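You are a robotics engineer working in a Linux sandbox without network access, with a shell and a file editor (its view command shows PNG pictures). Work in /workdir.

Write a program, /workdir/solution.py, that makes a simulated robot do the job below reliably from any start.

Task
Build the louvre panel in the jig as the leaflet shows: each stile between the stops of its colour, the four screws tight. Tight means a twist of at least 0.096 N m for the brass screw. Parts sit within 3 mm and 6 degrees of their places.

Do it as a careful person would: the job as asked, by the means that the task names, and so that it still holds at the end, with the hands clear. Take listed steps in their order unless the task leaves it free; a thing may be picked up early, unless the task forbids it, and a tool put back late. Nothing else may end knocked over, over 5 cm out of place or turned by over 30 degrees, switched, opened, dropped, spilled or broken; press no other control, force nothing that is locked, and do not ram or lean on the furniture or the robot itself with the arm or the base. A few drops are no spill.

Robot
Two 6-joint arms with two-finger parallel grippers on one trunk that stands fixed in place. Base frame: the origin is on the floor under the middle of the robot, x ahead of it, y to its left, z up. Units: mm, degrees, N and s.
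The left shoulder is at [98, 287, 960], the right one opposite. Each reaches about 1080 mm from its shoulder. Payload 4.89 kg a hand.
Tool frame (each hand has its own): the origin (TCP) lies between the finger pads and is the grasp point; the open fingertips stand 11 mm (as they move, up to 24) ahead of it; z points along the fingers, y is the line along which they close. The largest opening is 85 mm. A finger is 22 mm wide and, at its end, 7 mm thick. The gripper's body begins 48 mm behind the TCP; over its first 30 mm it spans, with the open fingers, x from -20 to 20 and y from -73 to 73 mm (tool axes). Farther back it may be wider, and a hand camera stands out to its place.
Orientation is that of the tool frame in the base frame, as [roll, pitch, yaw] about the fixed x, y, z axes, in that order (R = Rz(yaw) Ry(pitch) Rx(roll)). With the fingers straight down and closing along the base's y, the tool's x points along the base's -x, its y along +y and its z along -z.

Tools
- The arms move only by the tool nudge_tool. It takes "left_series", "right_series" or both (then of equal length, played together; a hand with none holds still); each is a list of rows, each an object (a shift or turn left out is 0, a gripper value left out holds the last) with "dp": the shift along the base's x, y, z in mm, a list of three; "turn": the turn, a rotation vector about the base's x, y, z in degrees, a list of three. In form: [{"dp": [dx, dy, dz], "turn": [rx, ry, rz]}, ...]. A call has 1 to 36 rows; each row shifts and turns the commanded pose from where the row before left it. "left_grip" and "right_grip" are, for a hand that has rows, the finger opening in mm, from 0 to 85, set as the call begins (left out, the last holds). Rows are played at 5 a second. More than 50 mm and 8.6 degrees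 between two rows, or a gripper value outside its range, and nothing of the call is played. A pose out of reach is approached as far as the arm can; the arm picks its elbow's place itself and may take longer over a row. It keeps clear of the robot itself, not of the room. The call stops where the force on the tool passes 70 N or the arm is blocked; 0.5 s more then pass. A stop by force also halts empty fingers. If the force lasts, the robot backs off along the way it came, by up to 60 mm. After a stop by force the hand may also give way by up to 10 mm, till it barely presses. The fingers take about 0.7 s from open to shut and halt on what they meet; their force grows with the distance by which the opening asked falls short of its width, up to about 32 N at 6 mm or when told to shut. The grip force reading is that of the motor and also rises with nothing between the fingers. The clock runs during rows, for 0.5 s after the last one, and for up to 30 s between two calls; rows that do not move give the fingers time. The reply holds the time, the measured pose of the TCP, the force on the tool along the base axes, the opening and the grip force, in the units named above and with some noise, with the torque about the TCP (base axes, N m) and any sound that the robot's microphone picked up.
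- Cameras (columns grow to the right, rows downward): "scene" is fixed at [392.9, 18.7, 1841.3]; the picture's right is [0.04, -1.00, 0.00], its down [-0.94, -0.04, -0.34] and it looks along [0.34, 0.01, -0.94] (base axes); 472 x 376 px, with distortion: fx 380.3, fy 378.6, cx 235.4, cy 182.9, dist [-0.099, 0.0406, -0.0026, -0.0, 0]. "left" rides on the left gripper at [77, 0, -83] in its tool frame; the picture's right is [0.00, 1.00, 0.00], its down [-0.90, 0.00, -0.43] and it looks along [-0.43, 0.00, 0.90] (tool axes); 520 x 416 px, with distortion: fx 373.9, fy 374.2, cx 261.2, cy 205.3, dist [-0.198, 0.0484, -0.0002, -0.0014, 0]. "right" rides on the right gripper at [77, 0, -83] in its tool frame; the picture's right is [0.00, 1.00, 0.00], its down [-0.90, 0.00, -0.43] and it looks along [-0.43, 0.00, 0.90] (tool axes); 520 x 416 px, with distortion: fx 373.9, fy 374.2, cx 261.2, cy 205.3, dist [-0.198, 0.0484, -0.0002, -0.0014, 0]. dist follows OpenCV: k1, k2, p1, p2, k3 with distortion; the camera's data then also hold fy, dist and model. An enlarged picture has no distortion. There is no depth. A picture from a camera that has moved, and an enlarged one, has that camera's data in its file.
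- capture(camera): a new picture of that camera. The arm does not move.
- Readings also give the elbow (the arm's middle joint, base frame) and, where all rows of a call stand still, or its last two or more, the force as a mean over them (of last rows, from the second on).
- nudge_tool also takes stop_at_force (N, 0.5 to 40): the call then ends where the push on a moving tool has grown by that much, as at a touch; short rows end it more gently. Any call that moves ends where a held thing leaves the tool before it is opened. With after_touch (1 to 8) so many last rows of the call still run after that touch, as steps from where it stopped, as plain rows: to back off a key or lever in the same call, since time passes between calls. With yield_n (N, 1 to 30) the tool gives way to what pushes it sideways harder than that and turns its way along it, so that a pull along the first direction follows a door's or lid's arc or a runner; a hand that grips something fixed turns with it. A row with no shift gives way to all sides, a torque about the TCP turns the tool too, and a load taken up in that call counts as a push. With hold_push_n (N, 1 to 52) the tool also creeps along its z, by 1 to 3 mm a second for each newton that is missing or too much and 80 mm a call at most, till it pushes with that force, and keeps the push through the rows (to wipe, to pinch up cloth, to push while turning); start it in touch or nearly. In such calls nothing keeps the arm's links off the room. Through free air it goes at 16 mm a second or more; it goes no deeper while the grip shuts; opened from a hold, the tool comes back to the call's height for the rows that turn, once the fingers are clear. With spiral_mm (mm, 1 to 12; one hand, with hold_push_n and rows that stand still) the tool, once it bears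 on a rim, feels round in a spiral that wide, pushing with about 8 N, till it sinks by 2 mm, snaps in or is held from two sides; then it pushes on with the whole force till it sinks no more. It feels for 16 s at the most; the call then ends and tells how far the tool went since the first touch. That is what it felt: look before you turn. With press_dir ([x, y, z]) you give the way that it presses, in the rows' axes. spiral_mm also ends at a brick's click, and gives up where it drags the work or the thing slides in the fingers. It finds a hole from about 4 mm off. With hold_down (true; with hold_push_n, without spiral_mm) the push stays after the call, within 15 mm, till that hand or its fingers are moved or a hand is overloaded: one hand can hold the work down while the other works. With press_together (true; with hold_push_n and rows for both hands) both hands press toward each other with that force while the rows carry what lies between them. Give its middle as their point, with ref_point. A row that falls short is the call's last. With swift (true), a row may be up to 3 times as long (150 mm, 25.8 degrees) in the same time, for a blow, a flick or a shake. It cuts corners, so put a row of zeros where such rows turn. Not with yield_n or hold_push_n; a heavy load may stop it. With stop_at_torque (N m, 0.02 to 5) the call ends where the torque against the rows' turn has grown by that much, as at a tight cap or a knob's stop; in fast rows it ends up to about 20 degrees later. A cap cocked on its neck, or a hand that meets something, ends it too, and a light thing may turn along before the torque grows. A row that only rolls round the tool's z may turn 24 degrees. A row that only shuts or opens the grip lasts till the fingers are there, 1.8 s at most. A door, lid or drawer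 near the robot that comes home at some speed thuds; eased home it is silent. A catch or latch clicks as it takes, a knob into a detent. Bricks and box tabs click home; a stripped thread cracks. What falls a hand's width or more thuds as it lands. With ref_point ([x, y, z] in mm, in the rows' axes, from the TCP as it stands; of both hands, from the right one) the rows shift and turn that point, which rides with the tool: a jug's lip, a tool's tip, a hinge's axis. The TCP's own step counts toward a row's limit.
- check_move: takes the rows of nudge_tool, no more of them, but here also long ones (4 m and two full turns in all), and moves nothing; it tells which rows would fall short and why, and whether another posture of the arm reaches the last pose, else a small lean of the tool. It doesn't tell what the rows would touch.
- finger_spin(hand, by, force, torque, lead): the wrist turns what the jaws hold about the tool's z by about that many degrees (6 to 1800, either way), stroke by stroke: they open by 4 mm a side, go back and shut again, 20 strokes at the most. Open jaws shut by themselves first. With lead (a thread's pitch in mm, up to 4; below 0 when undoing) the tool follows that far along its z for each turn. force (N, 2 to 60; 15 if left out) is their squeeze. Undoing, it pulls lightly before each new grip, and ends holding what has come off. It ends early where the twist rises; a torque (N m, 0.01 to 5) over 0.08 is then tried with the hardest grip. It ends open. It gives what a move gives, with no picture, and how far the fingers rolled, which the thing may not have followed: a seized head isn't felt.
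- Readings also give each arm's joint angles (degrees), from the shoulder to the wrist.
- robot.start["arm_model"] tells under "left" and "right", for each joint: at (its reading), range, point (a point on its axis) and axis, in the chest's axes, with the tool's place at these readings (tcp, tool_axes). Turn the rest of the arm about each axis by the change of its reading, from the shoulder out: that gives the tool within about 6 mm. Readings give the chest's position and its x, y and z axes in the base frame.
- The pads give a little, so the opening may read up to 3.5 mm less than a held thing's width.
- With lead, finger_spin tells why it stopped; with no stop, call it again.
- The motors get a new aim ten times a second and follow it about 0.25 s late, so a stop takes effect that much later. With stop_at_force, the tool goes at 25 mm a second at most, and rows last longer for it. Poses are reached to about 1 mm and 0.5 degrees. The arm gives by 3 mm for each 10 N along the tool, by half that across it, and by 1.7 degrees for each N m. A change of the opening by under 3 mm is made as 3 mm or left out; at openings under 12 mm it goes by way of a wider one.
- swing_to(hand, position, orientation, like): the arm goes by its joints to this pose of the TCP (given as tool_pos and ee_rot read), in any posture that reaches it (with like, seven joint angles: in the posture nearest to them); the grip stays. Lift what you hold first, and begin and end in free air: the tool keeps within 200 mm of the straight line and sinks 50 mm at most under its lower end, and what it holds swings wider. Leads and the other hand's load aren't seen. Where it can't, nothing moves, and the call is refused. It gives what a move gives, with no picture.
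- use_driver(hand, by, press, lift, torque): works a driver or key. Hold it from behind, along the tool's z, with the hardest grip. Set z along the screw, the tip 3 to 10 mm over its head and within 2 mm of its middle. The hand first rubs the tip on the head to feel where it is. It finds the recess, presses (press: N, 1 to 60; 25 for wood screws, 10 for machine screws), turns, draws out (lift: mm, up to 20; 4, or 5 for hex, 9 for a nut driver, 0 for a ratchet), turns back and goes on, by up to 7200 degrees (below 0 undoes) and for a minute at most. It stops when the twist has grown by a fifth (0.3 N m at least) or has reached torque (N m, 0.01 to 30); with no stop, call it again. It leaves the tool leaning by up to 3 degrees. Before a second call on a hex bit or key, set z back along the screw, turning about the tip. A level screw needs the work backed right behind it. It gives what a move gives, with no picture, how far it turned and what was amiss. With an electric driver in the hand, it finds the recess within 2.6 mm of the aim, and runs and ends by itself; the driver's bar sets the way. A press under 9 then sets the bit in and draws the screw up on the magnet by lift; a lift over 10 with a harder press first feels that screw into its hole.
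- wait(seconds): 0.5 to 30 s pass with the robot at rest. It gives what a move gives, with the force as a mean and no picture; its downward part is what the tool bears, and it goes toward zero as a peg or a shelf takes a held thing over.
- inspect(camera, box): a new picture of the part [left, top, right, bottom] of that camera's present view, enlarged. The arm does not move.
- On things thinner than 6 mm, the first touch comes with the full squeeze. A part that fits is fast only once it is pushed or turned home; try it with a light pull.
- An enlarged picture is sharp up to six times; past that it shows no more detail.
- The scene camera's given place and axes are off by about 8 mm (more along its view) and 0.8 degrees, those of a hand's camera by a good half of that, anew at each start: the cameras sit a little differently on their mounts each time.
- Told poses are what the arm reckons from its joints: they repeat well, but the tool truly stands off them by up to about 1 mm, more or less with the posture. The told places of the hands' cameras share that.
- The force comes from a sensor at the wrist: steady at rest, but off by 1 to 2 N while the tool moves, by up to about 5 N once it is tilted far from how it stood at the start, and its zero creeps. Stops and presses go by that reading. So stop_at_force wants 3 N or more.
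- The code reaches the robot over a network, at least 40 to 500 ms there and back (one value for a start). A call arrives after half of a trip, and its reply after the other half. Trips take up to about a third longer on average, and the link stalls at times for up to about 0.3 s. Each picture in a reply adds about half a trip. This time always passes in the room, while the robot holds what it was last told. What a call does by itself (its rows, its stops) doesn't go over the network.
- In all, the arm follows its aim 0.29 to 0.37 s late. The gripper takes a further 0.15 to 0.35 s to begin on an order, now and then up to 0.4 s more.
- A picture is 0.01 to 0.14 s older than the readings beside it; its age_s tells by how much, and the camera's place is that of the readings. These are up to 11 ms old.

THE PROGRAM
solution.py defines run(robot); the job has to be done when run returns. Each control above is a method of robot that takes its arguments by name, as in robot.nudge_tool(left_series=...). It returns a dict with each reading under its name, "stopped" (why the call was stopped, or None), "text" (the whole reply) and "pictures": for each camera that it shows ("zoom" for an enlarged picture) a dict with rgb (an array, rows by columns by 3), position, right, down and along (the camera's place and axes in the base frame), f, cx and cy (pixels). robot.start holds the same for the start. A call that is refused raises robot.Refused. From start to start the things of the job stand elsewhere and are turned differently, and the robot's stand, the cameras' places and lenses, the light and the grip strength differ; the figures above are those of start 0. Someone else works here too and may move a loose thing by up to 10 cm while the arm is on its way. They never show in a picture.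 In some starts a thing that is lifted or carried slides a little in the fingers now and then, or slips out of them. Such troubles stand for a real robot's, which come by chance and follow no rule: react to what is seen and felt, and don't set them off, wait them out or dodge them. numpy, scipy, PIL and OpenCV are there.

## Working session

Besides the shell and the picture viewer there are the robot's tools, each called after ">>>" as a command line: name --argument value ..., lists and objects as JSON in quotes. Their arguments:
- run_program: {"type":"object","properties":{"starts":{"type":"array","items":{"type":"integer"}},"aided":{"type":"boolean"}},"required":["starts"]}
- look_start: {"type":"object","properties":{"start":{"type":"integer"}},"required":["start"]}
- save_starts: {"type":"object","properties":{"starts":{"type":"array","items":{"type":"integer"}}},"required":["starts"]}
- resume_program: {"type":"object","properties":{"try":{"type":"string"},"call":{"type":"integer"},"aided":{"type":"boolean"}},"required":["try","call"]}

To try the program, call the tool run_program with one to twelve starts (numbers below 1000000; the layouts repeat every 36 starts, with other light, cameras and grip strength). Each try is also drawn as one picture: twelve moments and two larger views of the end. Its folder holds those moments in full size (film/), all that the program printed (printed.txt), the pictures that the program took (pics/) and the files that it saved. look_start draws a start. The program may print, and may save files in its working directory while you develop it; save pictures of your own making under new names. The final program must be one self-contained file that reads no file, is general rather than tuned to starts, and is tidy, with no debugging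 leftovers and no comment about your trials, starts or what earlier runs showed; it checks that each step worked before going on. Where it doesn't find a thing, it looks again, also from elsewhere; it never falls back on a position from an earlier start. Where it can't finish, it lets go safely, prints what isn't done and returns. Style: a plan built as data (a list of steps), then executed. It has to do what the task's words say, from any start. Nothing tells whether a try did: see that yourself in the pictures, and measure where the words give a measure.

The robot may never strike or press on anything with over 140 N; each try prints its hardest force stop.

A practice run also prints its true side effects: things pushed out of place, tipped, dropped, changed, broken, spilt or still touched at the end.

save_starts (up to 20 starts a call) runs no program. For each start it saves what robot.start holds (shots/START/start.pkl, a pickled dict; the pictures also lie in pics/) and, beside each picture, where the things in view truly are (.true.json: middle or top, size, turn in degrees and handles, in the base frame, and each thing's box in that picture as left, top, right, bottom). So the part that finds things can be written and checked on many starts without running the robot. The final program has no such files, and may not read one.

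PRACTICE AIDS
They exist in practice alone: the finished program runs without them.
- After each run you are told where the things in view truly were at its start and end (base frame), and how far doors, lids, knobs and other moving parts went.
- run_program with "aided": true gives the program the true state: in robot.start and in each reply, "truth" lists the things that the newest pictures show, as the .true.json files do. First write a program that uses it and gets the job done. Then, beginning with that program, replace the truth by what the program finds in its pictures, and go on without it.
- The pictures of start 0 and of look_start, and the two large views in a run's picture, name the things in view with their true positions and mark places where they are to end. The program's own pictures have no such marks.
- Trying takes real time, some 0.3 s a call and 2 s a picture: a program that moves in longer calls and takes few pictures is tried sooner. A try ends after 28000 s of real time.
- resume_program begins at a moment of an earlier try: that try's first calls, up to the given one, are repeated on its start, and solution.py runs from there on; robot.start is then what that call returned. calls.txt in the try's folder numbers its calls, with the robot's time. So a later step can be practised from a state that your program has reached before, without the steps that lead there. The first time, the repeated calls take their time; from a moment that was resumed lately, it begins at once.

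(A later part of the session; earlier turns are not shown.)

```bash
cd /workdir && cat src/30_vision* src/35_finding*
```

```text
# ---------------------------------------------------------------- fitting shapes to pictures

def told_pose(picture):
    """The camera's pose as the robot reckons it: x right, y down, z along the view."""
    u, _, v = np.linalg.svd(np.array([picture["right"], picture["down"], picture["along"]], float).T)
    T = shift(*picture["position"])
    T[:3, :3] = u @ v
    return T


LENS = shift(76.9, 0, -82.1) @ turn(y=-25.48) @ turn(z=90)  # a hand's camera in the tool frame, as built


class View:
    """A picture from a hand's camera, which sits off its told place by mount. The fingers are blinds in it."""

    def __init__(self, picture, gap, mount, tint):
        self.rgb = np.asarray(picture["rgb"], np.float32) * np.float32(tint)
        self.told = told_pose(picture)
        self.pose, self.tool = self.told @ mount, self.told @ inverse(LENS)
        self.blinds = [(gripper_shape(gap), self.tool)]
        self.focal = np.array([picture["f"], picture.get("fy", picture["f"])], float)
        self.centre = np.array([picture["cx"], picture["cy"]], float)
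        self.dist = np.array(picture.get("dist", np.zeros(5)), float)
        self.size = np.array(self.rgb.shape[1::-1])
        self.smooth = cv2.GaussianBlur(self.rgb, (0, 0), 0.7)

    def pixels(self, local):
        """Where points in the camera's frame fall in the picture."""
        depth = np.maximum(local[..., 2], 1.0)
        x, y = local[..., 0] / depth, local[..., 1] / depth
        k1, k2, p1, p2, k3 = self.dist
        r = np.minimum(x * x + y * y, 4.0)
        bent = [x * k + 2 * p1 * x * y + p2 * (r + 2 * x * x), y * k + p1 * (r + 2 * y * y) + 2 * p2 * x * y]
        return np.stack(bent, -1) * self.focal + self.centre

    def project(self, points):
        return self.pixels(apply(inverse(self.pose), points))

    def ray(self, pixel):
        """The direction, in the base frame, in which this pixel looks."""
        guess = (np.asarray(pixel, float) - self.centre) / self.focal
        for _ in range(20):
            guess = guess + (pixel - self.pixels(np.append(guess, 1.0))) / self.focal
        return unit(self.pose[:3, :3] @ np.append(guess, 1.0))

    def inside(self, pixels, margin=2):
        return np.all((pixels >= margin) & (pixels <= self.size - 1 - margin), -1)

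    def sample(self, pixels, image=None):
        pixels = np.asarray(pixels, np.float32)
        image = self.smooth if image is None else image
        return cv2.remap(image, pixels[..., 0], pixels[..., 1], cv2.INTER_LINEAR, borderMode=cv2.BORDER_REPLICATE)

    def hidden(self, points, things, swell):
        """Which points lie behind the boxes of these (shape, pose) pairs, swollen by so many mm."""
        out = np.zeros(len(points), bool)
        for shape, T in things:
            back = inverse(T)
            out |= shape.blocks(apply(back, self.pose[:3, 3]), apply(back, points), swell)
        return out

    def free(self, others=()):
        """An image that is 0 where the fingers or these other things cover the picture, else 1."""
        mask = np.ones(self.rgb.shape[:2], np.float32)
        for shape, T in [*self.blinds, *others]:
            for low, high in zip(shape.low - 2, shape.high + 2):
                steps = [np.linspace(a, b, 7) for a, b in zip(low, high)]
                local = apply(inverse(self.pose) @ T, list(itertools.product(*steps)))
                local = local[local[:, 2] > 0.3 * np.hypot(local[:, 0], local[:, 1])]
                if len(local):
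                    cv2.fillConvexPoly(mask, cv2.convexHull(self.pixels(local).astype(np.int32)), 0.0)
        return mask

    def sees(self, points, others=(), own=None):
        points = np.atleast_2d(points)
        blinds = [blind for blind in self.blinds if blind[0] is not own]
        return (self.inside(self.project(points)) & ~self.hidden(points, blinds, 1.5)
                & ~self.hidden(points, others, 0.3))


class Trace:
    """The visible edge pieces of a shape in a view, and how the picture changes across each."""
    STEP = 0.5

    def __init__(self, view, shape, T, others, reach):
        self.view = view
        points, halves = shape.pieces(apply(inverse(T), view.pose[:3, 3]))
        mids, halves = apply(T, points), halves @ T[:3, :3].T
        keep = view.sees(mids - halves, others, shape) & view.sees(mids + halves, others, shape)
        along = view.project(mids + halves) - view.project(mids - halves)
        length = np.linalg.norm(along, axis=1)
        keep &= length > 1.0
        self.points = points[keep]
        self.owners = shape.owners[~shape.blocks(apply(inverse(T), view.pose[:3, 3]), shape.mids, -0.15)][keep] if type(shape) is Shape else None  # dev
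        self.pixels, along = view.project(mids[keep]), along[keep]
        self.normals = along[:, ::-1] * [-1, 1] / length[keep, None]
        self.worth = np.sqrt(np.minimum(length[keep] / 10, 1.0))
        self.offsets = np.arange(-reach - 3, reach + 3.1, self.STEP)
        self.change = self.score = np.zeros((0, len(self.offsets)))
        if keep.any():
            self.read_profiles(along)

    def read_profiles(self, along):
        spots = (self.pixels[:, None, None] + along[:, None, None] * np.linspace(-0.45, 0.45, 7)[:, None, None]
                 + self.normals[:, None, None] * self.offsets[:, None])
        colours = self.view.sample(spots.reshape(-1, len(self.offsets), 2))
        colours = colours.reshape(len(self.pixels), 7, -1, 3).mean(1)
        self.change = np.linalg.norm(gaussian_filter1d(colours, 1.0, axis=1, order=1), axis=2) / self.STEP
        floor = 2.0 + 0.02 * colours.mean(2)
        ridge = self.change - gaussian_filter1d(self.change, 5.0, axis=1)
        self.score = np.clip(2.2 * ridge / (self.change + floor), 0, 1)

    def predict(self, T, camera=None):
        """How far, across its edge and in pixels, each piece would lie from where it was traced."""
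        local = apply(inverse(self.view.pose if camera is None else camera) @ T, self.points)
        return np.sum((self.view.pixels(local) - self.pixels) * self.normals, 1)

    def match(self, expected, width):
        """The edge nearest to each expected offset: its offset, and how much it counts."""
        c = self.change
        peaks = np.zeros_like(c)
        peaks[:, 1:-1] = (c[:, 1:-1] >= c[:, :-2]) & (c[:, 1:-1] > c[:, 2:])
        merit = peaks * self.score * np.exp(-0.5 * ((self.offsets - expected[:, None]) / width) ** 2)
        rows, k = np.arange(len(c)), np.clip(merit.argmax(1), 1, c.shape[1] - 2)
        a, b, d = c[rows, k - 1], c[rows, k], c[rows, k + 1]
        fraction = np.clip(0.5 * (a - d) / np.minimum(a - 2 * b + d, -1e-6), -0.5, 0.5)
        strength = np.where(merit[rows, k] > 0.02, np.minimum(self.score[rows, k] / 0.5, 1.0), 0.0)
        return self.offsets[k] + fraction * self.STEP, strength * self.worth


def slopes(predict, size):
    """The Jacobian of predict at zero."""
    base = predict(np.zeros(size))
    return np.stack([(predict(d) - base) / 0.05 for d in np.eye(size) * 0.05], 1)


def best_on_grid(traces, jacobians, slack):
    """The change within the slack that lays most edge pieces on edges. Tries the three loosest ways."""
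    spread = np.array([np.percentile(np.abs(column), 90) for column in np.vstack(jacobians).T]) * slack
    ways = np.argsort(-spread)[:3]
    counts = np.clip(np.ceil(spread[ways] / 1.5), 1, 14).astype(int)
    blur = max(0.8, 0.55 * (spread[ways] / counts).max())
    grid = np.zeros((np.prod(2 * counts + 1), 6), np.float32)
    grid[:, ways] = list(itertools.product(*[np.linspace(-1, 1, 2 * n + 1) for n in counts]))
    total = -0.002 * sum(len(t.points) for t in traces) * np.sum(grid ** 2, 1)
    grid *= slack
    for trace, J in zip(traces, jacobians):
        table = gaussian_filter1d(trace.score, blur / trace.STEP, axis=1) * trace.worth[:, None]
        index = (grid @ J.T.astype(np.float32) - trace.offsets[0]) / trace.STEP + 0.5
        index = np.clip(index, 0, table.shape[1] - 1).astype(np.int32)
        total += table[np.arange(len(table)), index].sum(1)
    return grid[total.argmax()].astype(float)


class Fit:
    """A shape's pose as fitted to views, starting from a guess.

    slack says how far off the guess may be along and about the shape's own axes. support is the share
    of its edges that were found, for the loose direction that has least; spread is the remaining doubt."""

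    def __init__(self, shape, guess, views, slack, others=()):
        self.pose, self.share, self.support = guess, 0.0, 0.0
        slack = np.maximum(np.asarray(slack, float), 1e-3)
        self.spread = slack
        lever = np.abs([shape.low, shape.high]).max()
        play = np.linalg.norm(slack[:3]) + np.radians(slack[3:].max()) * lever
        taken = np.zeros(6)
        for stage, widths in enumerate([(2.5, 2.0, 1.5), (1.5, 1.2, 1.0), (1.0, 1.0)]):
            traces = []
            for view in views:
                scale = view.focal[0] / np.linalg.norm(self.pose[:3, 3] - view.pose[:3, 3])
                reach = np.ceil(np.clip(play * scale, 4, 60)) if stage == 0 else 4
                traces.append(Trace(view, shape, self.pose, others, reach))
            traces = [t for t in traces if len(t.points)]
            if sum(len(t.points) for t in traces) < 6:
                return
            jacobians = [slopes(lambda d, t=t: t.predict(nudged(self.pose, d)), 6) for t in traces]
            J = np.vstack(jacobians)
            d = best_on_grid(traces, jacobians, slack) if stage == 0 else np.zeros(6)
            for width in widths:
                matches = [t.match(j @ d, width) for t, j in zip(traces, jacobians)]
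                found, strength = (np.concatenate(part) for part in zip(*matches))
                for _ in range(3):
                    weights = strength / (1 + ((found - J @ d) / (0.6 * width)) ** 2) ** 2
                    normal = J.T @ (J * weights[:, None]) + np.diag(slack ** -2)
                    d = np.linalg.solve(normal, J.T @ (weights * found) - taken / slack ** 2)
            self.pose, taken = nudged(self.pose, d), taken + d
        worth = np.concatenate([t.worth for t in traces])
        hits = strength * (np.abs(found - J @ d) < 1.2)
        telling = J ** 2 * slack ** 2
        loose = worth @ telling > 4.0
        self.share = hits.sum() / worth.sum()
        self.support = min([self.share, *((hits @ telling)[loose] / (worth @ telling)[loose])])
        self.spread = np.sqrt(np.diag(np.linalg.inv(normal)))


def calibrate(views, jig):
    """A camera's mount and the jig's pose, from views of the jig and of the fingers in front of it."""
    slack = np.array([6, 6, 12, 0.8, 0.8, 0.8, 20, 20, 0.1, 0.03, 0.03, 3])
    corners = list(itertools.product((-100, 100), (-140, 140), (20,)))
    seen = [inverse(v.pose) @ Fit(JIG, jig, [v], (14, 14, 4, 0.7, 0.7, 1.0)).pose for v in views]

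    def misfit(x):
        gaps = [apply(nudged(v.told, x[:6]) @ T, corners) - apply(nudged(jig, x[6:]), corners)
                for v, T in zip(views, seen)]
        return np.r_[np.ravel(gaps), x / slack]

    x = least_squares(misfit, np.zeros(12), loss="soft_l1").x
    for width in (3.0, 2.0, 1.2, 1.2):
        rows = []
        for view in views:
            view.pose, T = nudged(view.told, x[:6]), nudged(jig, x[6:])
            for shape, pose, share in ((JIG, T, 1.0), (*view.blinds[0], 0.0)):
                trace = Trace(view, shape, pose, (), 7)
                J = slopes(lambda d: trace.predict(nudged(pose, d[6:] * share), nudged(view.pose, d[:6])), 12)
                rows.append((J, *trace.match(np.zeros(len(J)), width)))
        J, found, strength = (np.concatenate(part) for part in zip(*rows))
        d = np.zeros(12)
        for _ in range(4):
            weights = 4 * strength / (1 + ((found - J @ d) / (0.6 * width)) ** 2) ** 2
            d = np.linalg.solve(J.T @ (J * weights[:, None]) + np.diag(slack ** -2), J.T @ (weights * found) - x / slack ** 2)
        x = x + d
    T = nudged(jig, x[6:])
    quality = np.mean((np.abs(found - J @ d) < 1) & (strength > 0))
    return nudged(np.eye(4), x[:6]), flat(*T[:2, 3], PLATE, yaw_of(T)), quality


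# ---------------------------------------------------------------- finding things by colour

def ramp(value, low, high):
    return np.clip((value - low) / (high - low), 0, 1)


def tint_from(view, jig):
    """The gains that give the jig's plate its usual colour."""
    spots = apply(jig, list(itertools.product(range(-60, 61, 10), range(-120, 121, 10), (0,))))
    r, g, b = np.median(view.sample(view.project(spots[view.sees(spots)])[None])[0], 0)
    return np.array([1.23 * g / r, 1.0, 0.655 * g / b])


def hues(rgb):
    """How much each pixel looks like each of the colours that matter here, from 0 to 1."""
    r, g, b = (rgb[..., k] + 8.0 for k in range(3))
    warm, cool = np.log(r / g), np.log(b / g)
    lit = ramp(np.maximum(np.maximum(r, g), b), 45, 75)
    speck = cv2.morphologyEx(np.log(g), cv2.MORPH_BLACKHAT, np.ones((11, 11), np.uint8))
    red = ramp(warm + cool, 0.15, 0.4) * ramp(warm, 0.2, 0.35) * lit
    return {"red": red,
            "blue": ramp(cool, 0.15, 0.35) * ramp(warm, 0.1, 0.0) * lit,
            "brown": ramp(warm, 0.25, 0.32) * (1 - red),
            "yellow": ramp(cool, -0.9, -1.2) * ramp(warm, 0.55, 0.4) * lit,
            "green": ramp(warm, -0.03, -0.12) * ramp(cool, 0.12, 0.05),
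            "wood": ramp(warm, 0.03, 0.1) * ramp(cool, -0.17, -0.27),
            "brass": ramp(speck, 0.08, 0.45) * ramp(warm - cv2.blur(warm, (21, 21)), -0.02, 0.08),
            "white": ramp(np.abs(warm - 0.03), 0.13, 0.07) * ramp(cool, -0.24, -0.17) * ramp(cool, 0.15, 0.08) * lit}


class Plan:
    """Views redrawn from straight above, true to scale for whatever lies at height z."""

    def __init__(self, views, z, centre, half, cell=2.0, others=()):
        self.z, self.cell, self.centre = z, cell, np.array(centre[:2], float)
        xs, ys = (c + np.arange(-(h // cell), h // cell + 1) * cell for c, h in zip(centre, half))
        self.points = np.stack(np.broadcast_arrays(xs[None, :], ys[:, None], z), -1)
        self.layers = []
        for view in views:
            pixels = view.project(self.points)
            seen = view.inside(pixels) & (view.sample(pixels, view.free(others)) > 0.9)
            self.layers.append((view.sample(pixels), seen))
        self.seen = sum(seen.astype(np.float32) for _, seen in self.layers)
        maps = [(hues(rgb), seen) for rgb, seen in self.layers]
        self.hue = {name: np.float32(sum(m[name] * seen for m, seen in maps) / np.maximum(self.seen, 1)) ** 2
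                    for name in maps[0][0]}

    def scan(self, pattern, yaws, count, apart=20.0):
        """The best poses for a pattern of (hue, weight, [(xs, ys), ...]) patches, as (score, pose) pairs."""
        rows, cols = self.seen.shape
        size = int(np.hypot(rows, cols)) | 1
        pad = int(max(np.abs(patches).max() for _, _, patches in pattern) / self.cell) + 2
        size += 2 * pad
        total = sum(max(weight, 0) for _, weight, _ in pattern)
        peaks = []
        for yaw in yaws:
            R = turn(z=yaw)[:2, :2]
            warp = np.c_[R, (np.array([cols, rows]) - 1) / 2 - R @ np.full(2, (size - 1) / 2)]
            sums = {name: cv2.integral(cv2.warpAffine(self.hue[name], warp, (size, size), flags=cv2.WARP_INVERSE_MAP + 1),
                                       sdepth=cv2.CV_32F) for name in {name for name, _, _ in pattern}}
            score = np.zeros((size - 2 * pad,) * 2, np.float32)
            for name, weight, patches in pattern:
                bounds = np.floor(np.sort(patches) / self.cell + 0.999).astype(int) + pad
                area = np.prod(bounds[..., 1] - bounds[..., 0], 1).sum()
                for xs, ys in bounds:
                    for (x, y), sign in zip(itertools.product(xs, ys), (1, -1, -1, 1)):
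                        score += sums[name][y:y + len(score), x:x + len(score)] * (sign * weight / area / total)
            for _ in range(count):
                _, best, _, spot = cv2.minMaxLoc(score)
                xy = self.centre + R @ (np.array(spot) + pad - (size - 1) / 2) * self.cell
                peaks.append((best, xy, yaw))
                cv2.circle(score, spot, int(apart / self.cell), -1.0, -1)
        found = []
        for best, xy, yaw in sorted(peaks, key=lambda peak: -peak[0]):
            if len(found) < count and all(np.linalg.norm(xy - T[:2, 3]) > apart for _, T in found):
                found.append((best, flat(*xy, self.z, yaw)))
        return found


def both_ends(xs, ys):
    return [(xs, ys), ((-xs[0], -xs[1]), ys)]


def both_sides(xs, ys):
    return [(xs, ys), (xs, (-ys[0], -ys[1]))]


JIG_PATTERN = [("red", 1, both_sides((-119, -79), (137, 153))), ("blue", 1, both_sides((79, 119), (137, 153))),
               ("red", -0.4, both_sides((-75, -60), (137, 153))), ("blue", -0.4, both_sides((123, 138), (137, 153)))]
LEAFLET_FOOT = [("white", 1, [((3, 14), (-190, 190))]), ("white", -1, [((-14, -3), (-190, 190))])]


def fit_jig(view, guess):
    """For a camera that is not calibrated: the share of edges found, the jig's pose, and the camera's offset along its view."""
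    fits = []
    for along in (-12, -4, 4, 12):
        view.pose = view.told @ shift(z=along)
        fit = Fit(JIG, guess, [view], (12, 12, 3, 0.6, 0.6, 3))
        fits.append((fit.share, flat(*fit.pose[:2, 3], PLATE, yaw_of(fit.pose)), along + fit.pose[2, 3] - PLATE))
    return max(fits, key=lambda fit: fit[0])


def find_jig(view, centre):
    peaks = Plan([view], PLATE + 42, centre, (330, 400)).scan(JIG_PATTERN, range(0, 360, 4), 3)
    return max((fit_jig(view, T @ shift(z=-42)) for _, T in peaks), key=lambda fit: fit[0])


def outline(hue, length, width, rim=8):
    """The pattern of a bar in one colour, with a rim in others."""
    x, y = length / 2, width / 2
    return [(hue, 1, [((-x, x), (-y, y))]), (hue, -0.3, both_ends((x + 3, x + 3 + rim), (-y, y))),
            (hue, -0.5, both_sides((-x, x), (y + 3, y + 3 + rim)))]


def stile_pattern(colour):
    return [(colour, 1, both_ends((105, 133), (-14, 3))), ("brown", 0.3, [((-100, 100), (-14, 14))]),
            ("brown", 0.2, both_ends((105, 135), (6, 14)))]


class Kind:
    """A sort of thing: its shape, how it rests on the bench, and its pattern from above at height top."""

    def __init__(self, shape, rest, pattern, top, slack, period=180, flips=(0,), cell=2.0):
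        self.shape, self.rest, self.pattern, self.top = shape, rest, pattern, top
        self.slack, self.period, self.flips, self.cell = slack, period, flips, cell

    def fit(self, guess, views, others):
        """The best fit near a guess, of those for each way round."""
        fits = [Fit(self.shape, moved(guess, dr=(0, 0, flip)), views, self.slack, others) for flip in self.flips]
        return max(fits, key=lambda fit: fit.share)

    def guesses(self, views, centre, half, count, others=()):
        plan = Plan(views, BENCH + self.top, centre, half, self.cell, others)
        peaks = plan.scan(self.pattern, range(0, self.period, 3 if self.cell > 1 else 15), count, 16.0)
        return [(score, T @ shift(z=-self.top) @ self.rest) for score, T in peaks]

    def search(self, views, centre, half, others, count, hints):
        """Up to so many things of this sort in an area or at the hinted poses, clear of the other things."""
        guesses = [T for score, T in self.guesses(views, centre, half, 2 * count + 3) if score > 0.25]
        fits = [self.fit(T, views, others) for T in [*hints, *guesses]]
        middle = (self.shape.low[0] + self.shape.high[0]) / 2
        spine = middle + np.outer(np.linspace(-0.4, 0.4, 9), [self.shape.size[0], 0, 0])
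        found = []
        for fit in sorted(fits, key=lambda fit: -fit.share - fit.support):
            clear = gaps_to(apply(fit.pose, spine)[None], np.zeros(9), [*others, *((self.shape, T) for T in found)])[0] > 1.5
            if clear and fit.share > 0.6 and fit.support > 0.45 and len(found) < count:
                found.append(fit.pose)
        return found


CROSS = [("yellow", 1, [((-17, 17), (-17, 17))]), ("yellow", -0.6, [((-5, 5), (-1, 1)), ((-1, 1), (-5, 5))])]
KINDS = {
    "red stile": Kind(STILE["red"], shift(z=18), stile_pattern("red"), 36, (6, 6, 2, 0.3, 0.3, 3), 360),
    "blue stile": Kind(STILE["blue"], shift(z=18), stile_pattern("blue"), 36, (6, 6, 2, 0.3, 0.3, 3), 360),
    "rail": Kind(RAIL, shift(z=18), outline("brown", 165, 30), 36, (10, 12, 2, 0.3, 0.3, 5)),
    "bead": Kind(BEAD, shift(z=14), outline("brown", 270, 30), 18, (10, 6, 5, 0.5, 2, 3)),
    "slat": Kind(SLAT, shift(z=27), outline("white", 169, 7), 46, (8, 6, 1, 2, 0.3, 3)),
    "comb": Kind(COMB, shift(), outline("wood", 196, 126), 22, (10, 8, 0, 0, 0, 4)),
    "screw block": Kind(SCREW_BLOCK, shift(), outline("wood", 190, 32), 15, (8, 8, 0, 0, 0, 4)),
    "driver": Kind(DRIVER, shift(z=226.5), CROSS, 226.5, (4, 4, 1, 0.5, 0.5, 10), 90, (0, 90), 1.0),
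    "screw": Kind(SCREW, shift(z=3.4) @ turn(y=83), outline("brass", 22, 5, 3), 3, (0, 3, 4, 14, 0, 0), 180, (0, 180), 1.0),
}


def kind_of(name):
    return KINDS[name.rstrip(" 0123456789")]


def bead_way_round(T, view):
    """A bead's pose, turned end for end if its holes show on the other side."""
    def brightness(y):
        points = apply(T, [(-HOLE_X, y, 4), (HOLE_X, y, 4)])
        return view.sample(view.project(points)[None])[0].sum(1)[view.sees(points)].sum()
    return T if brightness(HOLE_Y) <= brightness(-HOLE_Y) else T @ turn(z=180)
```

```bash
cd /workdir && cat src/40_arms* src/45_hand* src/50_shop*
```

```text
# ---------------------------------------------------------------- reach and clearance

SIDE = {"left": 1, "right": -1}
UPPER_ARM, FOREARM, SIDESTEP, WRIST, HAND = 425.0, 392.0, 134.1, 100.0, 242.1
JOINT_LOW = np.array([-160, -85, 9, -60, 25, -168])  # the joints' ranges, less a margin
JOINT_HIGH = np.array([160, 105, 150, 200, 155, 168])


def shoulder(side):
    return np.array([60.0, 420.0 * SIDE[side], 960.0])


def heading(side, point):
    """The direction in which an arm reaches out to a point."""
    return np.degrees(np.arctan2(*(point[:2] - shoulder(side)[:2])[::-1]))


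def joints_for(side, poses):
    """The six joint angles for each tool pose, with the elbow up. Out of reach, the elbow is at zero."""
    m, poses = SIDE[side], np.reshape(poses, (-1, 4, 4))
    z = poses[:, :3, 2]
    wrist = poses[:, :3, 3] - HAND * z - shoulder(side)
    radius = np.maximum(np.hypot(wrist[:, 0], wrist[:, 1]), SIDESTEP)
    bearing = np.arctan2(wrist[:, 1], wrist[:, 0]) + m * np.arcsin(SIDESTEP / radius)
    out, across = arm_plane(bearing)
    axis = np.cross(z, across)
    axis /= np.maximum(np.linalg.norm(axis, axis=1, keepdims=True), 1e-9)
    ahead, up = np.sum((wrist - WRIST * axis) * out, 1), (wrist - WRIST * axis)[:, 2]
    elbow = np.arccos(np.clip((ahead ** 2 + up ** 2 - UPPER_ARM ** 2 - FOREARM ** 2) / (2 * UPPER_ARM * FOREARM), -1, 1))
    lift = np.arctan2(ahead, up) - np.arctan2(FOREARM * np.sin(elbow), UPPER_ARM + FOREARM * np.cos(elbow))
    dip = np.arctan2(-axis[:, 2], np.sum(axis * out, 1))
    swing = np.pi / 2 + m * np.arcsin(np.clip(np.sum(z * across, 1), -1, 1))
    roll = -m * np.arctan2(np.sum(poses[:, :3, 1] * axis, 1), -np.sum(poses[:, :3, 0] * axis, 1))
    return np.degrees(np.stack([-m * bearing, lift, elbow, lift + elbow - dip, swing, roll], 1))


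def arm_plane(bearing):
    c, s = np.cos(bearing), np.sin(bearing)
    return np.stack([c, s, 0 * c], 1), np.stack([-s, c, 0 * c], 1)


def arm_at(side, joints):
    """For each set of joint angles, the tool's pose and the middles of balls that cover the arm."""
    m, up = SIDE[side], np.array([0.0, 0.0, 1.0])
    q = np.radians(np.reshape(joints, (-1, 6))).T[:, :, None]
    out, across = arm_plane(-m * q[0, :, 0])
    bend, dip = q[1] + q[2], q[1] + q[2] - q[3]
    elbow = shoulder(side) + UPPER_ARM * (np.sin(q[1]) * out + np.cos(q[1]) * up) - m * 7 * across
    knuckle = elbow + FOREARM * (np.sin(bend) * out + np.cos(bend) * up)
    axis = np.cos(dip) * out - np.sin(dip) * up
    corner = knuckle - m * (SIDESTEP - 7) * across
    wrist = corner + WRIST * axis
    z = np.sin(q[4]) * np.cross(across, axis) - m * np.cos(q[4]) * across
    x = -np.cos(q[5]) * axis - m * np.sin(q[5]) * np.cross(axis, z)
    poses = np.tile(np.eye(4), (len(z), 1, 1))
    poses[:, :3] = np.stack([x, np.cross(z, x), z, wrist + HAND * z], 2)
    links = [(elbow, knuckle, 11), (knuckle + m * 16 * across, corner, 5), (corner - 20 * axis, wrist, 4)]
    return poses, np.stack([a + (b - a) * k for a, b, n in links for k in np.linspace(0, 1, n)], 1)


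ARM_RADII = np.r_[np.linspace(62, 50, 11), np.full(9, 50.0)]


def hand_balls(gap):
    """Balls (x, y, z, radius) that cover the hand at this opening, in the tool frame."""
    tip, half = fingertip(gap), gap / 2
    balls = [(0, 0, z, 44) for z in range(-135, -271, -27)]
    balls += [(28 * np.cos(a), 28 * np.sin(a), -108, 15) for a in np.arange(8) * np.pi / 4]
    balls += [(-45, 0, -95, 19), (-45, 0, -114, 19), (83, 0, -101, 27), (55, 0, -120, 14)]
    for s in (-1, 1):
        balls += [(x, s * (half + 3.75), tip - 3.75 - 7 * k, 3.75) for x in (-7.25, 0, 7.25) for k in range(5)]
        balls += [(x, s * (half + y), tip - back, 4) for x in (-3, 3) for y, back in ((6, 14), (9, 22), (10, 30))]
        balls += [(x, s * (half + 9), tip - 45, 9) for x in (-11, 0, 11)]
        knee, hip = np.array([half + 27, tip - 50]), np.array([53 + 0.14 * gap, -62 - 0.3 * gap])
        balls += [(x, s * y, z, 11) for x in (-5, 5) for y, z in np.linspace(knee, hip, 4)]
        balls += [(0, s * 14, -68, 21), (0, s * 30, -80, 21)]
    return np.array(balls, float)


def gaps_to(points, radii, things):
    """For each row of balls, the least gap to the boxes of these (shape, pose) pairs."""
    least = np.full(len(points), 99.0)
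    low, high = points.min(1) - radii.max(), points.max(1) + radii.max()
    for shape, T in things:
        corners = apply(T, list(itertools.product(*zip(shape.low.min(0), shape.high.max(0)))))
        rows = np.all((low < corners.max(0) + 40) & (high > corners.min(0) - 40), 1)
        if rows.any():
            local = apply(inverse(T), points[rows]).astype(np.float32)
            for a, b in zip(shape.low, shape.high):
                beyond = np.abs(local - ((a + b) / 2).astype(np.float32)) - ((b - a) / 2).astype(np.float32)
                gap = np.linalg.norm(np.maximum(beyond, 0), axis=2) + np.minimum(beyond.max(2), 0) - radii
                least[rows] = np.minimum(least[rows], gap.min(1))
    return least


# ---------------------------------------------------------------- a hand and its camera

NO_WAY = 100.0  # the price of a pose that the hand cannot take


class Trouble(Exception):
    """Something did not go as planned; the step looks again and tries anew."""


class Hand:
    def __init__(self, robot, side, world):
        self.robot, self.side, self.world = robot, side, world
        self.other = None
        self.mount = np.eye(4)  # how far the camera is off its told place
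        self.tint = np.ones(3)  # the gains that take out its colour cast
        self.jig = None  # the jig's pose as this hand sees it
        self.held = None  # the name of what the hand holds
        self.load = None  # its shape, and its pose in the tool frame
        self.random = np.random.default_rng(0)
        self.read(robot.start)
        self.aim = self.pose  # the commanded pose

    def read(self, reply):
        self.pose = shift(*reply[f"{self.side}_tool_pos"])
        self.pose[:3, :3] = Rotation.from_euler("xyz", reply[f"{self.side}_ee_rot"], degrees=True).as_matrix()
        self.gap = float(reply[f"{self.side}_finger_gap"])
        self.force = np.array(reply.get(f"{self.side}_mean force", reply[f"{self.side}_ft_force"]), float)
        self.torque = np.array(reply[f"{self.side}_torque"], float)
        self.reply = reply

    # ---- moving

    def play(self, poses, grip=None, **options):
        """Runs through these poses, one a row. Tells whether a force stopped it."""
        for first in range(0, len(poses), 36):
            rows = []
            for T in poses[first:first + 36]:
                dp, dr = difference(self.aim, T)
                rows.append({"dp": dp.tolist(), "turn": dr.tolist()})
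                self.aim = T
            if grip is not None:
                options[f"{self.side}_grip"] = float(grip)
            self.read(self.robot.nudge_tool(**{f"{self.side}_series": rows}, **options))
            if self.reply["stopped"] or "hold_push_n" in options or "yield_n" in options:
                self.aim = self.pose
            if self.reply["stopped"]:
                return True
        return False

    def line(self, goal, step=30.0, **options):
        return self.play(between(self.aim, goal, step, 6.0), **options)

    def feel(self, goal, force, step=4.0, **options):
        """Goes slowly toward the goal. Tells whether it met something."""
        return self.line(goal, step, stop_at_force=force, **options)

    def rest(self, seconds=0.5):
        self.read(self.robot.wait(seconds=seconds))

    def grip(self, opening):
        self.play([self.aim] * 3, opening)

    def release(self, opening):
        self.grip(opening)
        self.held = self.load = None

    def settle(self, goal):
        """The arm takes aims in steps of 1 mm and 0.5 degrees. Goes to the step nearest to the goal."""
        for _ in range(3):
            dp, dr = difference(self.pose, goal)
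            dp, dr = np.round(dp) * (np.abs(dp) > 0.62), np.round(2 * dr) / 2 * (np.abs(dr) > 0.32)
            if not dp.any() and not dr.any():
                break
            if self.line(moved(self.aim, dp, dr), 5):
                raise Trouble(f"the {self.side} hand met something")

    def slide(self, dp, force, step=4.0):
        """Goes slowly by whole millimetres. Tells whether it met something."""
        return self.feel(moved(self.aim, np.round(dp)), force, step)

    # ---- planning

    def balls(self, joints, gap, load):
        poses, arm = arm_at(self.side, joints)
        hand = hand_balls(gap)
        if load is not None:
            hand = np.vstack([hand, np.c_[apply(load[1], load[0].skin), np.zeros(len(load[0].skin))]])
        points = np.einsum("nij,mj->nmi", poses[:, :3, :3], hand[:, :3]) + poses[:, None, :3, 3]
        return (points, hand[:, 3]), (arm, ARM_RADII)

    def room_at(self, joints, gap=None, load=None, skip=()):
        """The least gap to anything at each set of joint angles; far below zero if out of reach."""
        room = np.full(len(joints), -99.0)
        rows = np.all((joints > JOINT_LOW) & (joints < JOINT_HIGH), 1)
        if not rows.any():
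            return room
        things = self.world.things(skip)
        groups = self.balls(joints[rows], self.gap if gap is None else gap, load)
        room[rows] = np.min([gaps_to(points, radii, things) for points, radii in groups], 0)
        if "other hand" not in skip:
            theirs = self.other.balls(joints_for(self.other.side, self.other.pose), self.other.gap, None)
            for (points, radii), (spots, sizes) in itertools.product(groups, theirs):
                big, large = radii > 10, sizes > 10
                apart = np.linalg.norm(points[:, big, None] - spots[:, None, large], axis=3)
                room[rows] = np.minimum(room[rows], (apart - radii[big, None] - sizes[large]).min((1, 2)) - 5)
        return room

    def room(self, poses, gap=None, load=None, skip=()):
        return self.room_at(joints_for(self.side, poses), gap, load, skip)

    def price(self, poses, gap, skip=(), rise=60.0):
        """What speaks against each pose: little room at it or above it, or an arm at full stretch."""
        skip = (*skip, "other hand")
        room = np.minimum(self.room(poses, gap, skip=skip), self.room(shift(z=rise) @ poses, gap, skip=skip))
        stretch = np.maximum(25 - joints_for(self.side, poses)[:, 2], 0) / 4
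        return stretch + 4 * np.clip(2 - room, 0, 3) + 0.3 * np.clip(8 - room, 0, 6) + NO_WAY * (room < -0.5)

    def route(self, goal, gap):
        """Joint angles along a free way to the goal, over one or two waypoints if need be."""
        start, end = joints_for(self.side, [self.aim, goal])
        start, gap = np.clip(start, JOINT_LOW + 0.1, JOINT_HIGH - 0.1), max(gap, self.gap)
        ends = self.room_at(np.array([start, end]), gap, self.load)

        def leg(a, b):
            way = np.linspace(a, b, int(np.abs((b - a) * [1, 1, 1, 0.5, 0.5, 0.3]).max()) + 2)
            need = np.full(len(way), 14.0)
            for spot, room in zip((start, end), ends):
                need = np.minimum(need, room - 1 + 1.5 * np.abs(way - spot).max(1))
            return way if np.all(self.room_at(way, gap, self.load) >= need) else None

        way = leg(start, end)
        if way is not None:
            return way
        ahead, behind = [], []
        for attempt in range(250):
            wild = min(1.0, attempt / 60)
            share = self.random.choice([0.0, 0.5, 1.0, self.random.random()])
            base = arm_at(self.side, start + share * (end - start))[0][0]
            lift = [-self.random.uniform(0, 30 + 220 * wild), self.random.normal(0, 90 * wild),
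                    self.random.uniform(20, 70 + 130 * wild)]
            via = joints_for(self.side, moved(base, lift, self.random.normal(0, 12 * wild, 3)))[0]
            if self.room_at(via[None], gap, self.load)[0] < 16:
                continue
            first, last = leg(start, via), leg(via, end)
            if first is not None and last is not None:
                return np.vstack([first, last])
            pairs = [(first, b) for b in behind[-4:] if first is not None]
            pairs += [(a, last) for a in ahead[-4:] if last is not None]
            for a, b in pairs:
                middle = leg(a[-1], b[0])
                if middle is not None:
                    return np.vstack([a, middle, b])
            ahead += [first] if first is not None else []
            behind += [last] if last is not None else []
        raise Trouble(f"no free way for the {self.side} hand")

    def travel(self, goal, grip=None):
        """Goes to the goal by a free way, easing in and out."""
        if max(distance(self.aim, goal)) < 0.1 and abs((self.gap if grip is None else grip) - self.gap) < 3:
            return
        joints = self.route(goal, self.gap if grip is None else grip)
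        poses = arm_at(self.side, joints)[0]
        step, angle = (32.0, 6.0) if self.load else (42.0, 7.5)
        moves = np.array([distance(a, b) for a, b in zip(poses, poses[1:])]) / [step, angle]
        run = np.r_[0, np.cumsum(moves.max(1) + 1e-6)]
        speeds = np.r_[0.35, 0.7, np.ones(max(0, int(np.ceil(run[-1] - 2.1)))), 0.7, 0.35]
        marks = np.cumsum(speeds) * run[-1] / speeds.sum()
        rows = arm_at(self.side, np.stack([np.interp(marks, run, q) for q in joints.T], 1))[0]
        rows = between(self.aim, rows[0], 45, 8) + list(rows[1:-1]) + [goal]
        if self.play(rows, grip) or distance(self.pose, goal)[0] > 5:
            raise Trouble(f"the {self.side} hand was held up on its way")

    # ---- looking

    def view(self, picture):
        view = View(picture, self.gap, self.mount, self.tint)
        if self.load:
            view.blinds.append((self.load[0], view.tool @ self.load[1]))
        return view

    def look(self):
        self.rest()
        return self.view(self.robot.capture(camera=self.side)["pictures"][self.side])

    def zoom(self, view, point, times):
        """An enlarged picture round a point, from where this view was taken."""
        half = view.size / 2 / times
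        middle = np.clip(view.project(point), half, view.size - half)
        box = [int(v) for v in (*(middle - half), *(middle + half))]
        return self.view(self.robot.inspect(camera=self.side, box=box)["pictures"]["zoom"])

    def lookouts(self, target, far, yaw=0.0, tilt=20.0, turns=(0,)):
        """Free tool poses that put the target in the picture's clear part, those nearest the wish first."""
        options = []
        for dy, dt, scale in itertools.product(turns, (0, 8, 16, 26, 36), (1.0, 0.85, 1.2)):
            camera = turn(z=yaw + dy) @ turn(y=25.48 - tilt - dt) @ FINGERS_DOWN @ LENS
            camera[:3, 3] = target - camera[:3, :3] @ unit([0, -0.08, 1]) * far * scale
            options.append((abs((dy + 90) % 180 - 90) / 3 + abs(yaw + dy) / 30 + dt + 60 * abs(scale - 1), camera @ inverse(LENS)))
        poses = np.array([T for _, T in sorted(options, key=lambda option: option[0])])
        return poses[self.room(poses, 85.0, self.load) > 14]

    def look_at(self, target, far, yaw=0.0, tilt=20.0, turns=(0, -20, 20, -40, 40), grip=85.0):
        poses = self.lookouts(np.asarray(target, float), far, yaw, tilt, turns)
        if not len(poses):
            raise Trouble(f"the {self.side} hand finds no place to look from")
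        self.travel(poses[0], None if self.load else grip)
        return self.look()


class World:
    """Where the things are, as far as is known."""

    def __init__(self):
        self.shapes, self.poses = {}, {}
        self.put("bench", Shape([], [[(560, 1500), (-900, 900), (BENCH - 50, BENCH)]]), np.eye(4))

    def put(self, name, shape, T):
        self.shapes[name], self.poses[name] = shape, T

    def drop(self, name):
        self.poses.pop(name, None)

    def refit(self, name, views, slack):
        """Brings a thing's pose up to date. Tells whether it is still about where it was."""
        shape = self.shapes[name]
        fit = Fit(shape, self.poses[name], views, slack, self.things(skip=(name,)))
        note("refit", name, fit.share, fit.support, fit.pose, np.r_[difference(self.poses[name], fit.pose)])  # dev
        if fit.share < 0.55 or (fit.share < 0.8 and fit.support < 0.35):
            return False
        self.poses[name] = fit.pose
        for floor in (BENCH, PLATE):
            z = floor - shape.low[:, 2].min()
            if abs(fit.pose[2, 3] - z) < 2.5 and tilt_of(fit.pose) < 1.0 and shape.size[2] > 12:
                self.poses[name] = flat(*fit.pose[:2, 3], z, yaw_of(fit.pose))
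        return True

    def things(self, skip=()):
        return [(self.shapes[name], T) for name, T in self.poses.items() if name not in skip]


# ---------------------------------------------------------------- getting to know the bench

WOODWORK = ["red stile", "blue stile", "rail 1", "rail 2", "bead 1", "bead 2"]
SLATS = [f"slat {k}" for k in range(1, 7)]
GLANCES = [(0, 0), (70, 90), (-70, -90), (-70, 110), (90, -70)]  # where a search looks instead, try by try


class Shop:
    """The two hands and what they know of the bench."""

    def __init__(self, robot):
        self.robot, self.world = robot, World()
        self.left, self.right = Hand(robot, "left", self.world), Hand(robot, "right", self.world)
        self.left.other, self.right.other = self.right, self.left
        self.seated = set()  # the names of the parts that are in their places
        self.misses = {}  # how far a part was off its place the last time
        self.block_in_use = True  # whether screws are left in the screw block
        self.driver_home = None  # where the driver stood
        self.tries = 0  # how often the present step has failed

    def spot(self, x, y, z=0.0):
        """A point given in the jig's frame."""
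        return apply(self.right.jig, (x, y, z))

    def park(self, hand):
        hand.travel(shift(520, 400 * SIDE[hand.side], 1080) @ FINGERS_DOWN, None if hand.load else 85.0)

    def set_up(self):
        """Finds the jig and calibrates both hand cameras on it."""
        world = self.world
        world.put("unknown", block((700, 1500), (-900, 900), (BENCH, BENCH + 260)), np.eye(4))
        self.park(self.left)
        for centre in ((800, 0), (800, -200), (800, 150), (700, 0)):
            share, jig, _ = find_jig(self.right.look_at((*centre, PLATE), 420), centre)
            if share > 0.6:
                break
        else:
            raise Trouble("the jig is not to be seen")
        self.right.jig = jig
        world.put("unknown", block((-250, 600), (-900, 900), (0, 55)), jig)
        world.put("jig", JIG, jig)
        world.put("wall", block((-900, 700), (670, 900), (-800, 1000)), jig)
        world.put("leaflet", block((150, 500), (-330, 330), (0, 260)), jig)
        world.put("tools", block((-150, 200), (430, 620), (0, 220)), jig)
        for hand in (self.right, self.left):
            self.calibrate(hand)
            self.park(hand)
        world.put("jig", JIG, self.right.jig)
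        world.drop("unknown")
        views = [self.left.look_at(self.spot(120, 250), 400), self.right.look_at(self.spot(120, -130), 400)]
        (score, foot), = Plan(views, BENCH, self.spot(250, 0), (200, 450)).scan(LEAFLET_FOOT, range(-40, 41, 2), 1)
        note("leaflet", score, foot)  # dev
        if score > 0.6:
            world.put("leaflet", block((-3, 150), (-235, 235), (0, 335)), foot @ turn(y=35))

    def calibrate(self, hand):
        jig, pictures = self.right.jig, []
        for x, y, yaw, far, gap in ((0, 0, 0, 350, 85), (-20, 110, -60, 260, 35), (-20, -110, -60, 260, 55),
                                    (-20, -110, 60, 260, 20), (-20, 110, 60, 260, 45)):
            pictures.append(hand.look_at(apply(jig, (x, y, 10)), far, yaw, grip=gap))
        _, jig, along = fit_jig(pictures[0], jig)
        for view in pictures:
            view.pose = view.told @ shift(z=along)
        hand.mount, hand.jig, quality = calibrate(pictures, jig)
        note("calibrated", hand.side, hand.mount, hand.jig, quality)  # dev
        if quality < 0.75:
            raise Trouble(f"the {hand.side} camera does not agree with the jig")
        hand.tint = hand.tint * tint_from(pictures[0], hand.jig)

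    def overview(self, hand, spots, far=420):
        """Views of these spots of the bench; each new try looks from a little elsewhere."""
        self.park(hand.other)
        dx, dy = GLANCES[self.tries % len(GLANCES)]
        views = [hand.look_at(self.spot(x + dx, min(y + dy, 480)), far) for x, y in spots]
        [keep("survey", view) for view in views]  # dev
        return views

    def search(self, names, views, centre, half):
        """Finds anew those of the named things that are neither in their places nor in a hand."""
        world = self.world
        loose = [name for name in names if name not in {*self.seated, self.left.held, self.right.held}]
        last = {name: world.poses.pop(name) for name in loose if name in world.poses}
        for kind, group in itertools.groupby(loose, kind_of):
            group = list(group)
            others = world.things(skip=("bench", "leaflet", "wall", "tools"))
            found = kind.search(views, self.spot(*centre), half, others, len(group), [last[n] for n in group if n in last])
            moves = [[min(distance(last[name], T)[0], 150) if name in last else 150 + rank for T in found]
                     for rank, name in enumerate(group)]
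            for row, column in zip(*linear_sum_assignment(moves)):
                world.put(group[row], kind.shape, found[column])
                note("found", group[row], found[column])  # dev

    def survey_woodwork(self):
        views = self.overview(self.right, [(20, -20), (20, -290), (20, -540)])
        self.search(WOODWORK, views, (40, -260), (300, 500))
        return views

    def survey_supplies(self):
        """Finds what stands to the left of the jig: the drivers in their block, the slats, the screw block."""
        world = self.world
        views = self.overview(self.left, [(0, 290), (90, 460)])
        if self.left.held != "driver":
            views.append(self.left.look_at(self.spot(60, 500, 200), 300, tilt=25))
            self.search(["driver"], views, (50, 480), (240, 200))
        if "driver" in world.poses:
            top = world.poses["driver"]
            guesses = [flat(*top[:2, 3], BENCH, yaw_of(top) + yaw) @ shift(-HOLDER) for yaw in (0, 180)]
            fit = max((Fit(TOOL_BLOCK, T, views, (5, 5, 0, 0, 0, 12), [(DRIVER, top)]) for T in guesses), key=lambda fit: fit.share)
            note("tool block", fit.share, fit.pose)  # dev
            if fit.share > 0.55:
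                world.drop("tools")
                world.put("tool block", TOOL_BLOCK, fit.pose)
                world.put("hand driver", block((-19, 19), (-19, 19), (70, 198)), fit.pose @ shift(-HOLDER))
        self.search([*SLATS, "comb", "screw block"], views, (50, 330), (330, 300))

    def free_spots(self, views, length, width, centre, half):
        """Poses on the bench where a bar of this size lies on nothing else."""
        plan = Plan(views, BENCH, self.spot(*centre), half, 3.0)
        pattern = [("green", 1, [around(length, width)])]
        return [T for score, T in plan.scan(pattern, range(0, 180, 15), 12, 25.0) if score > 0.93]
```

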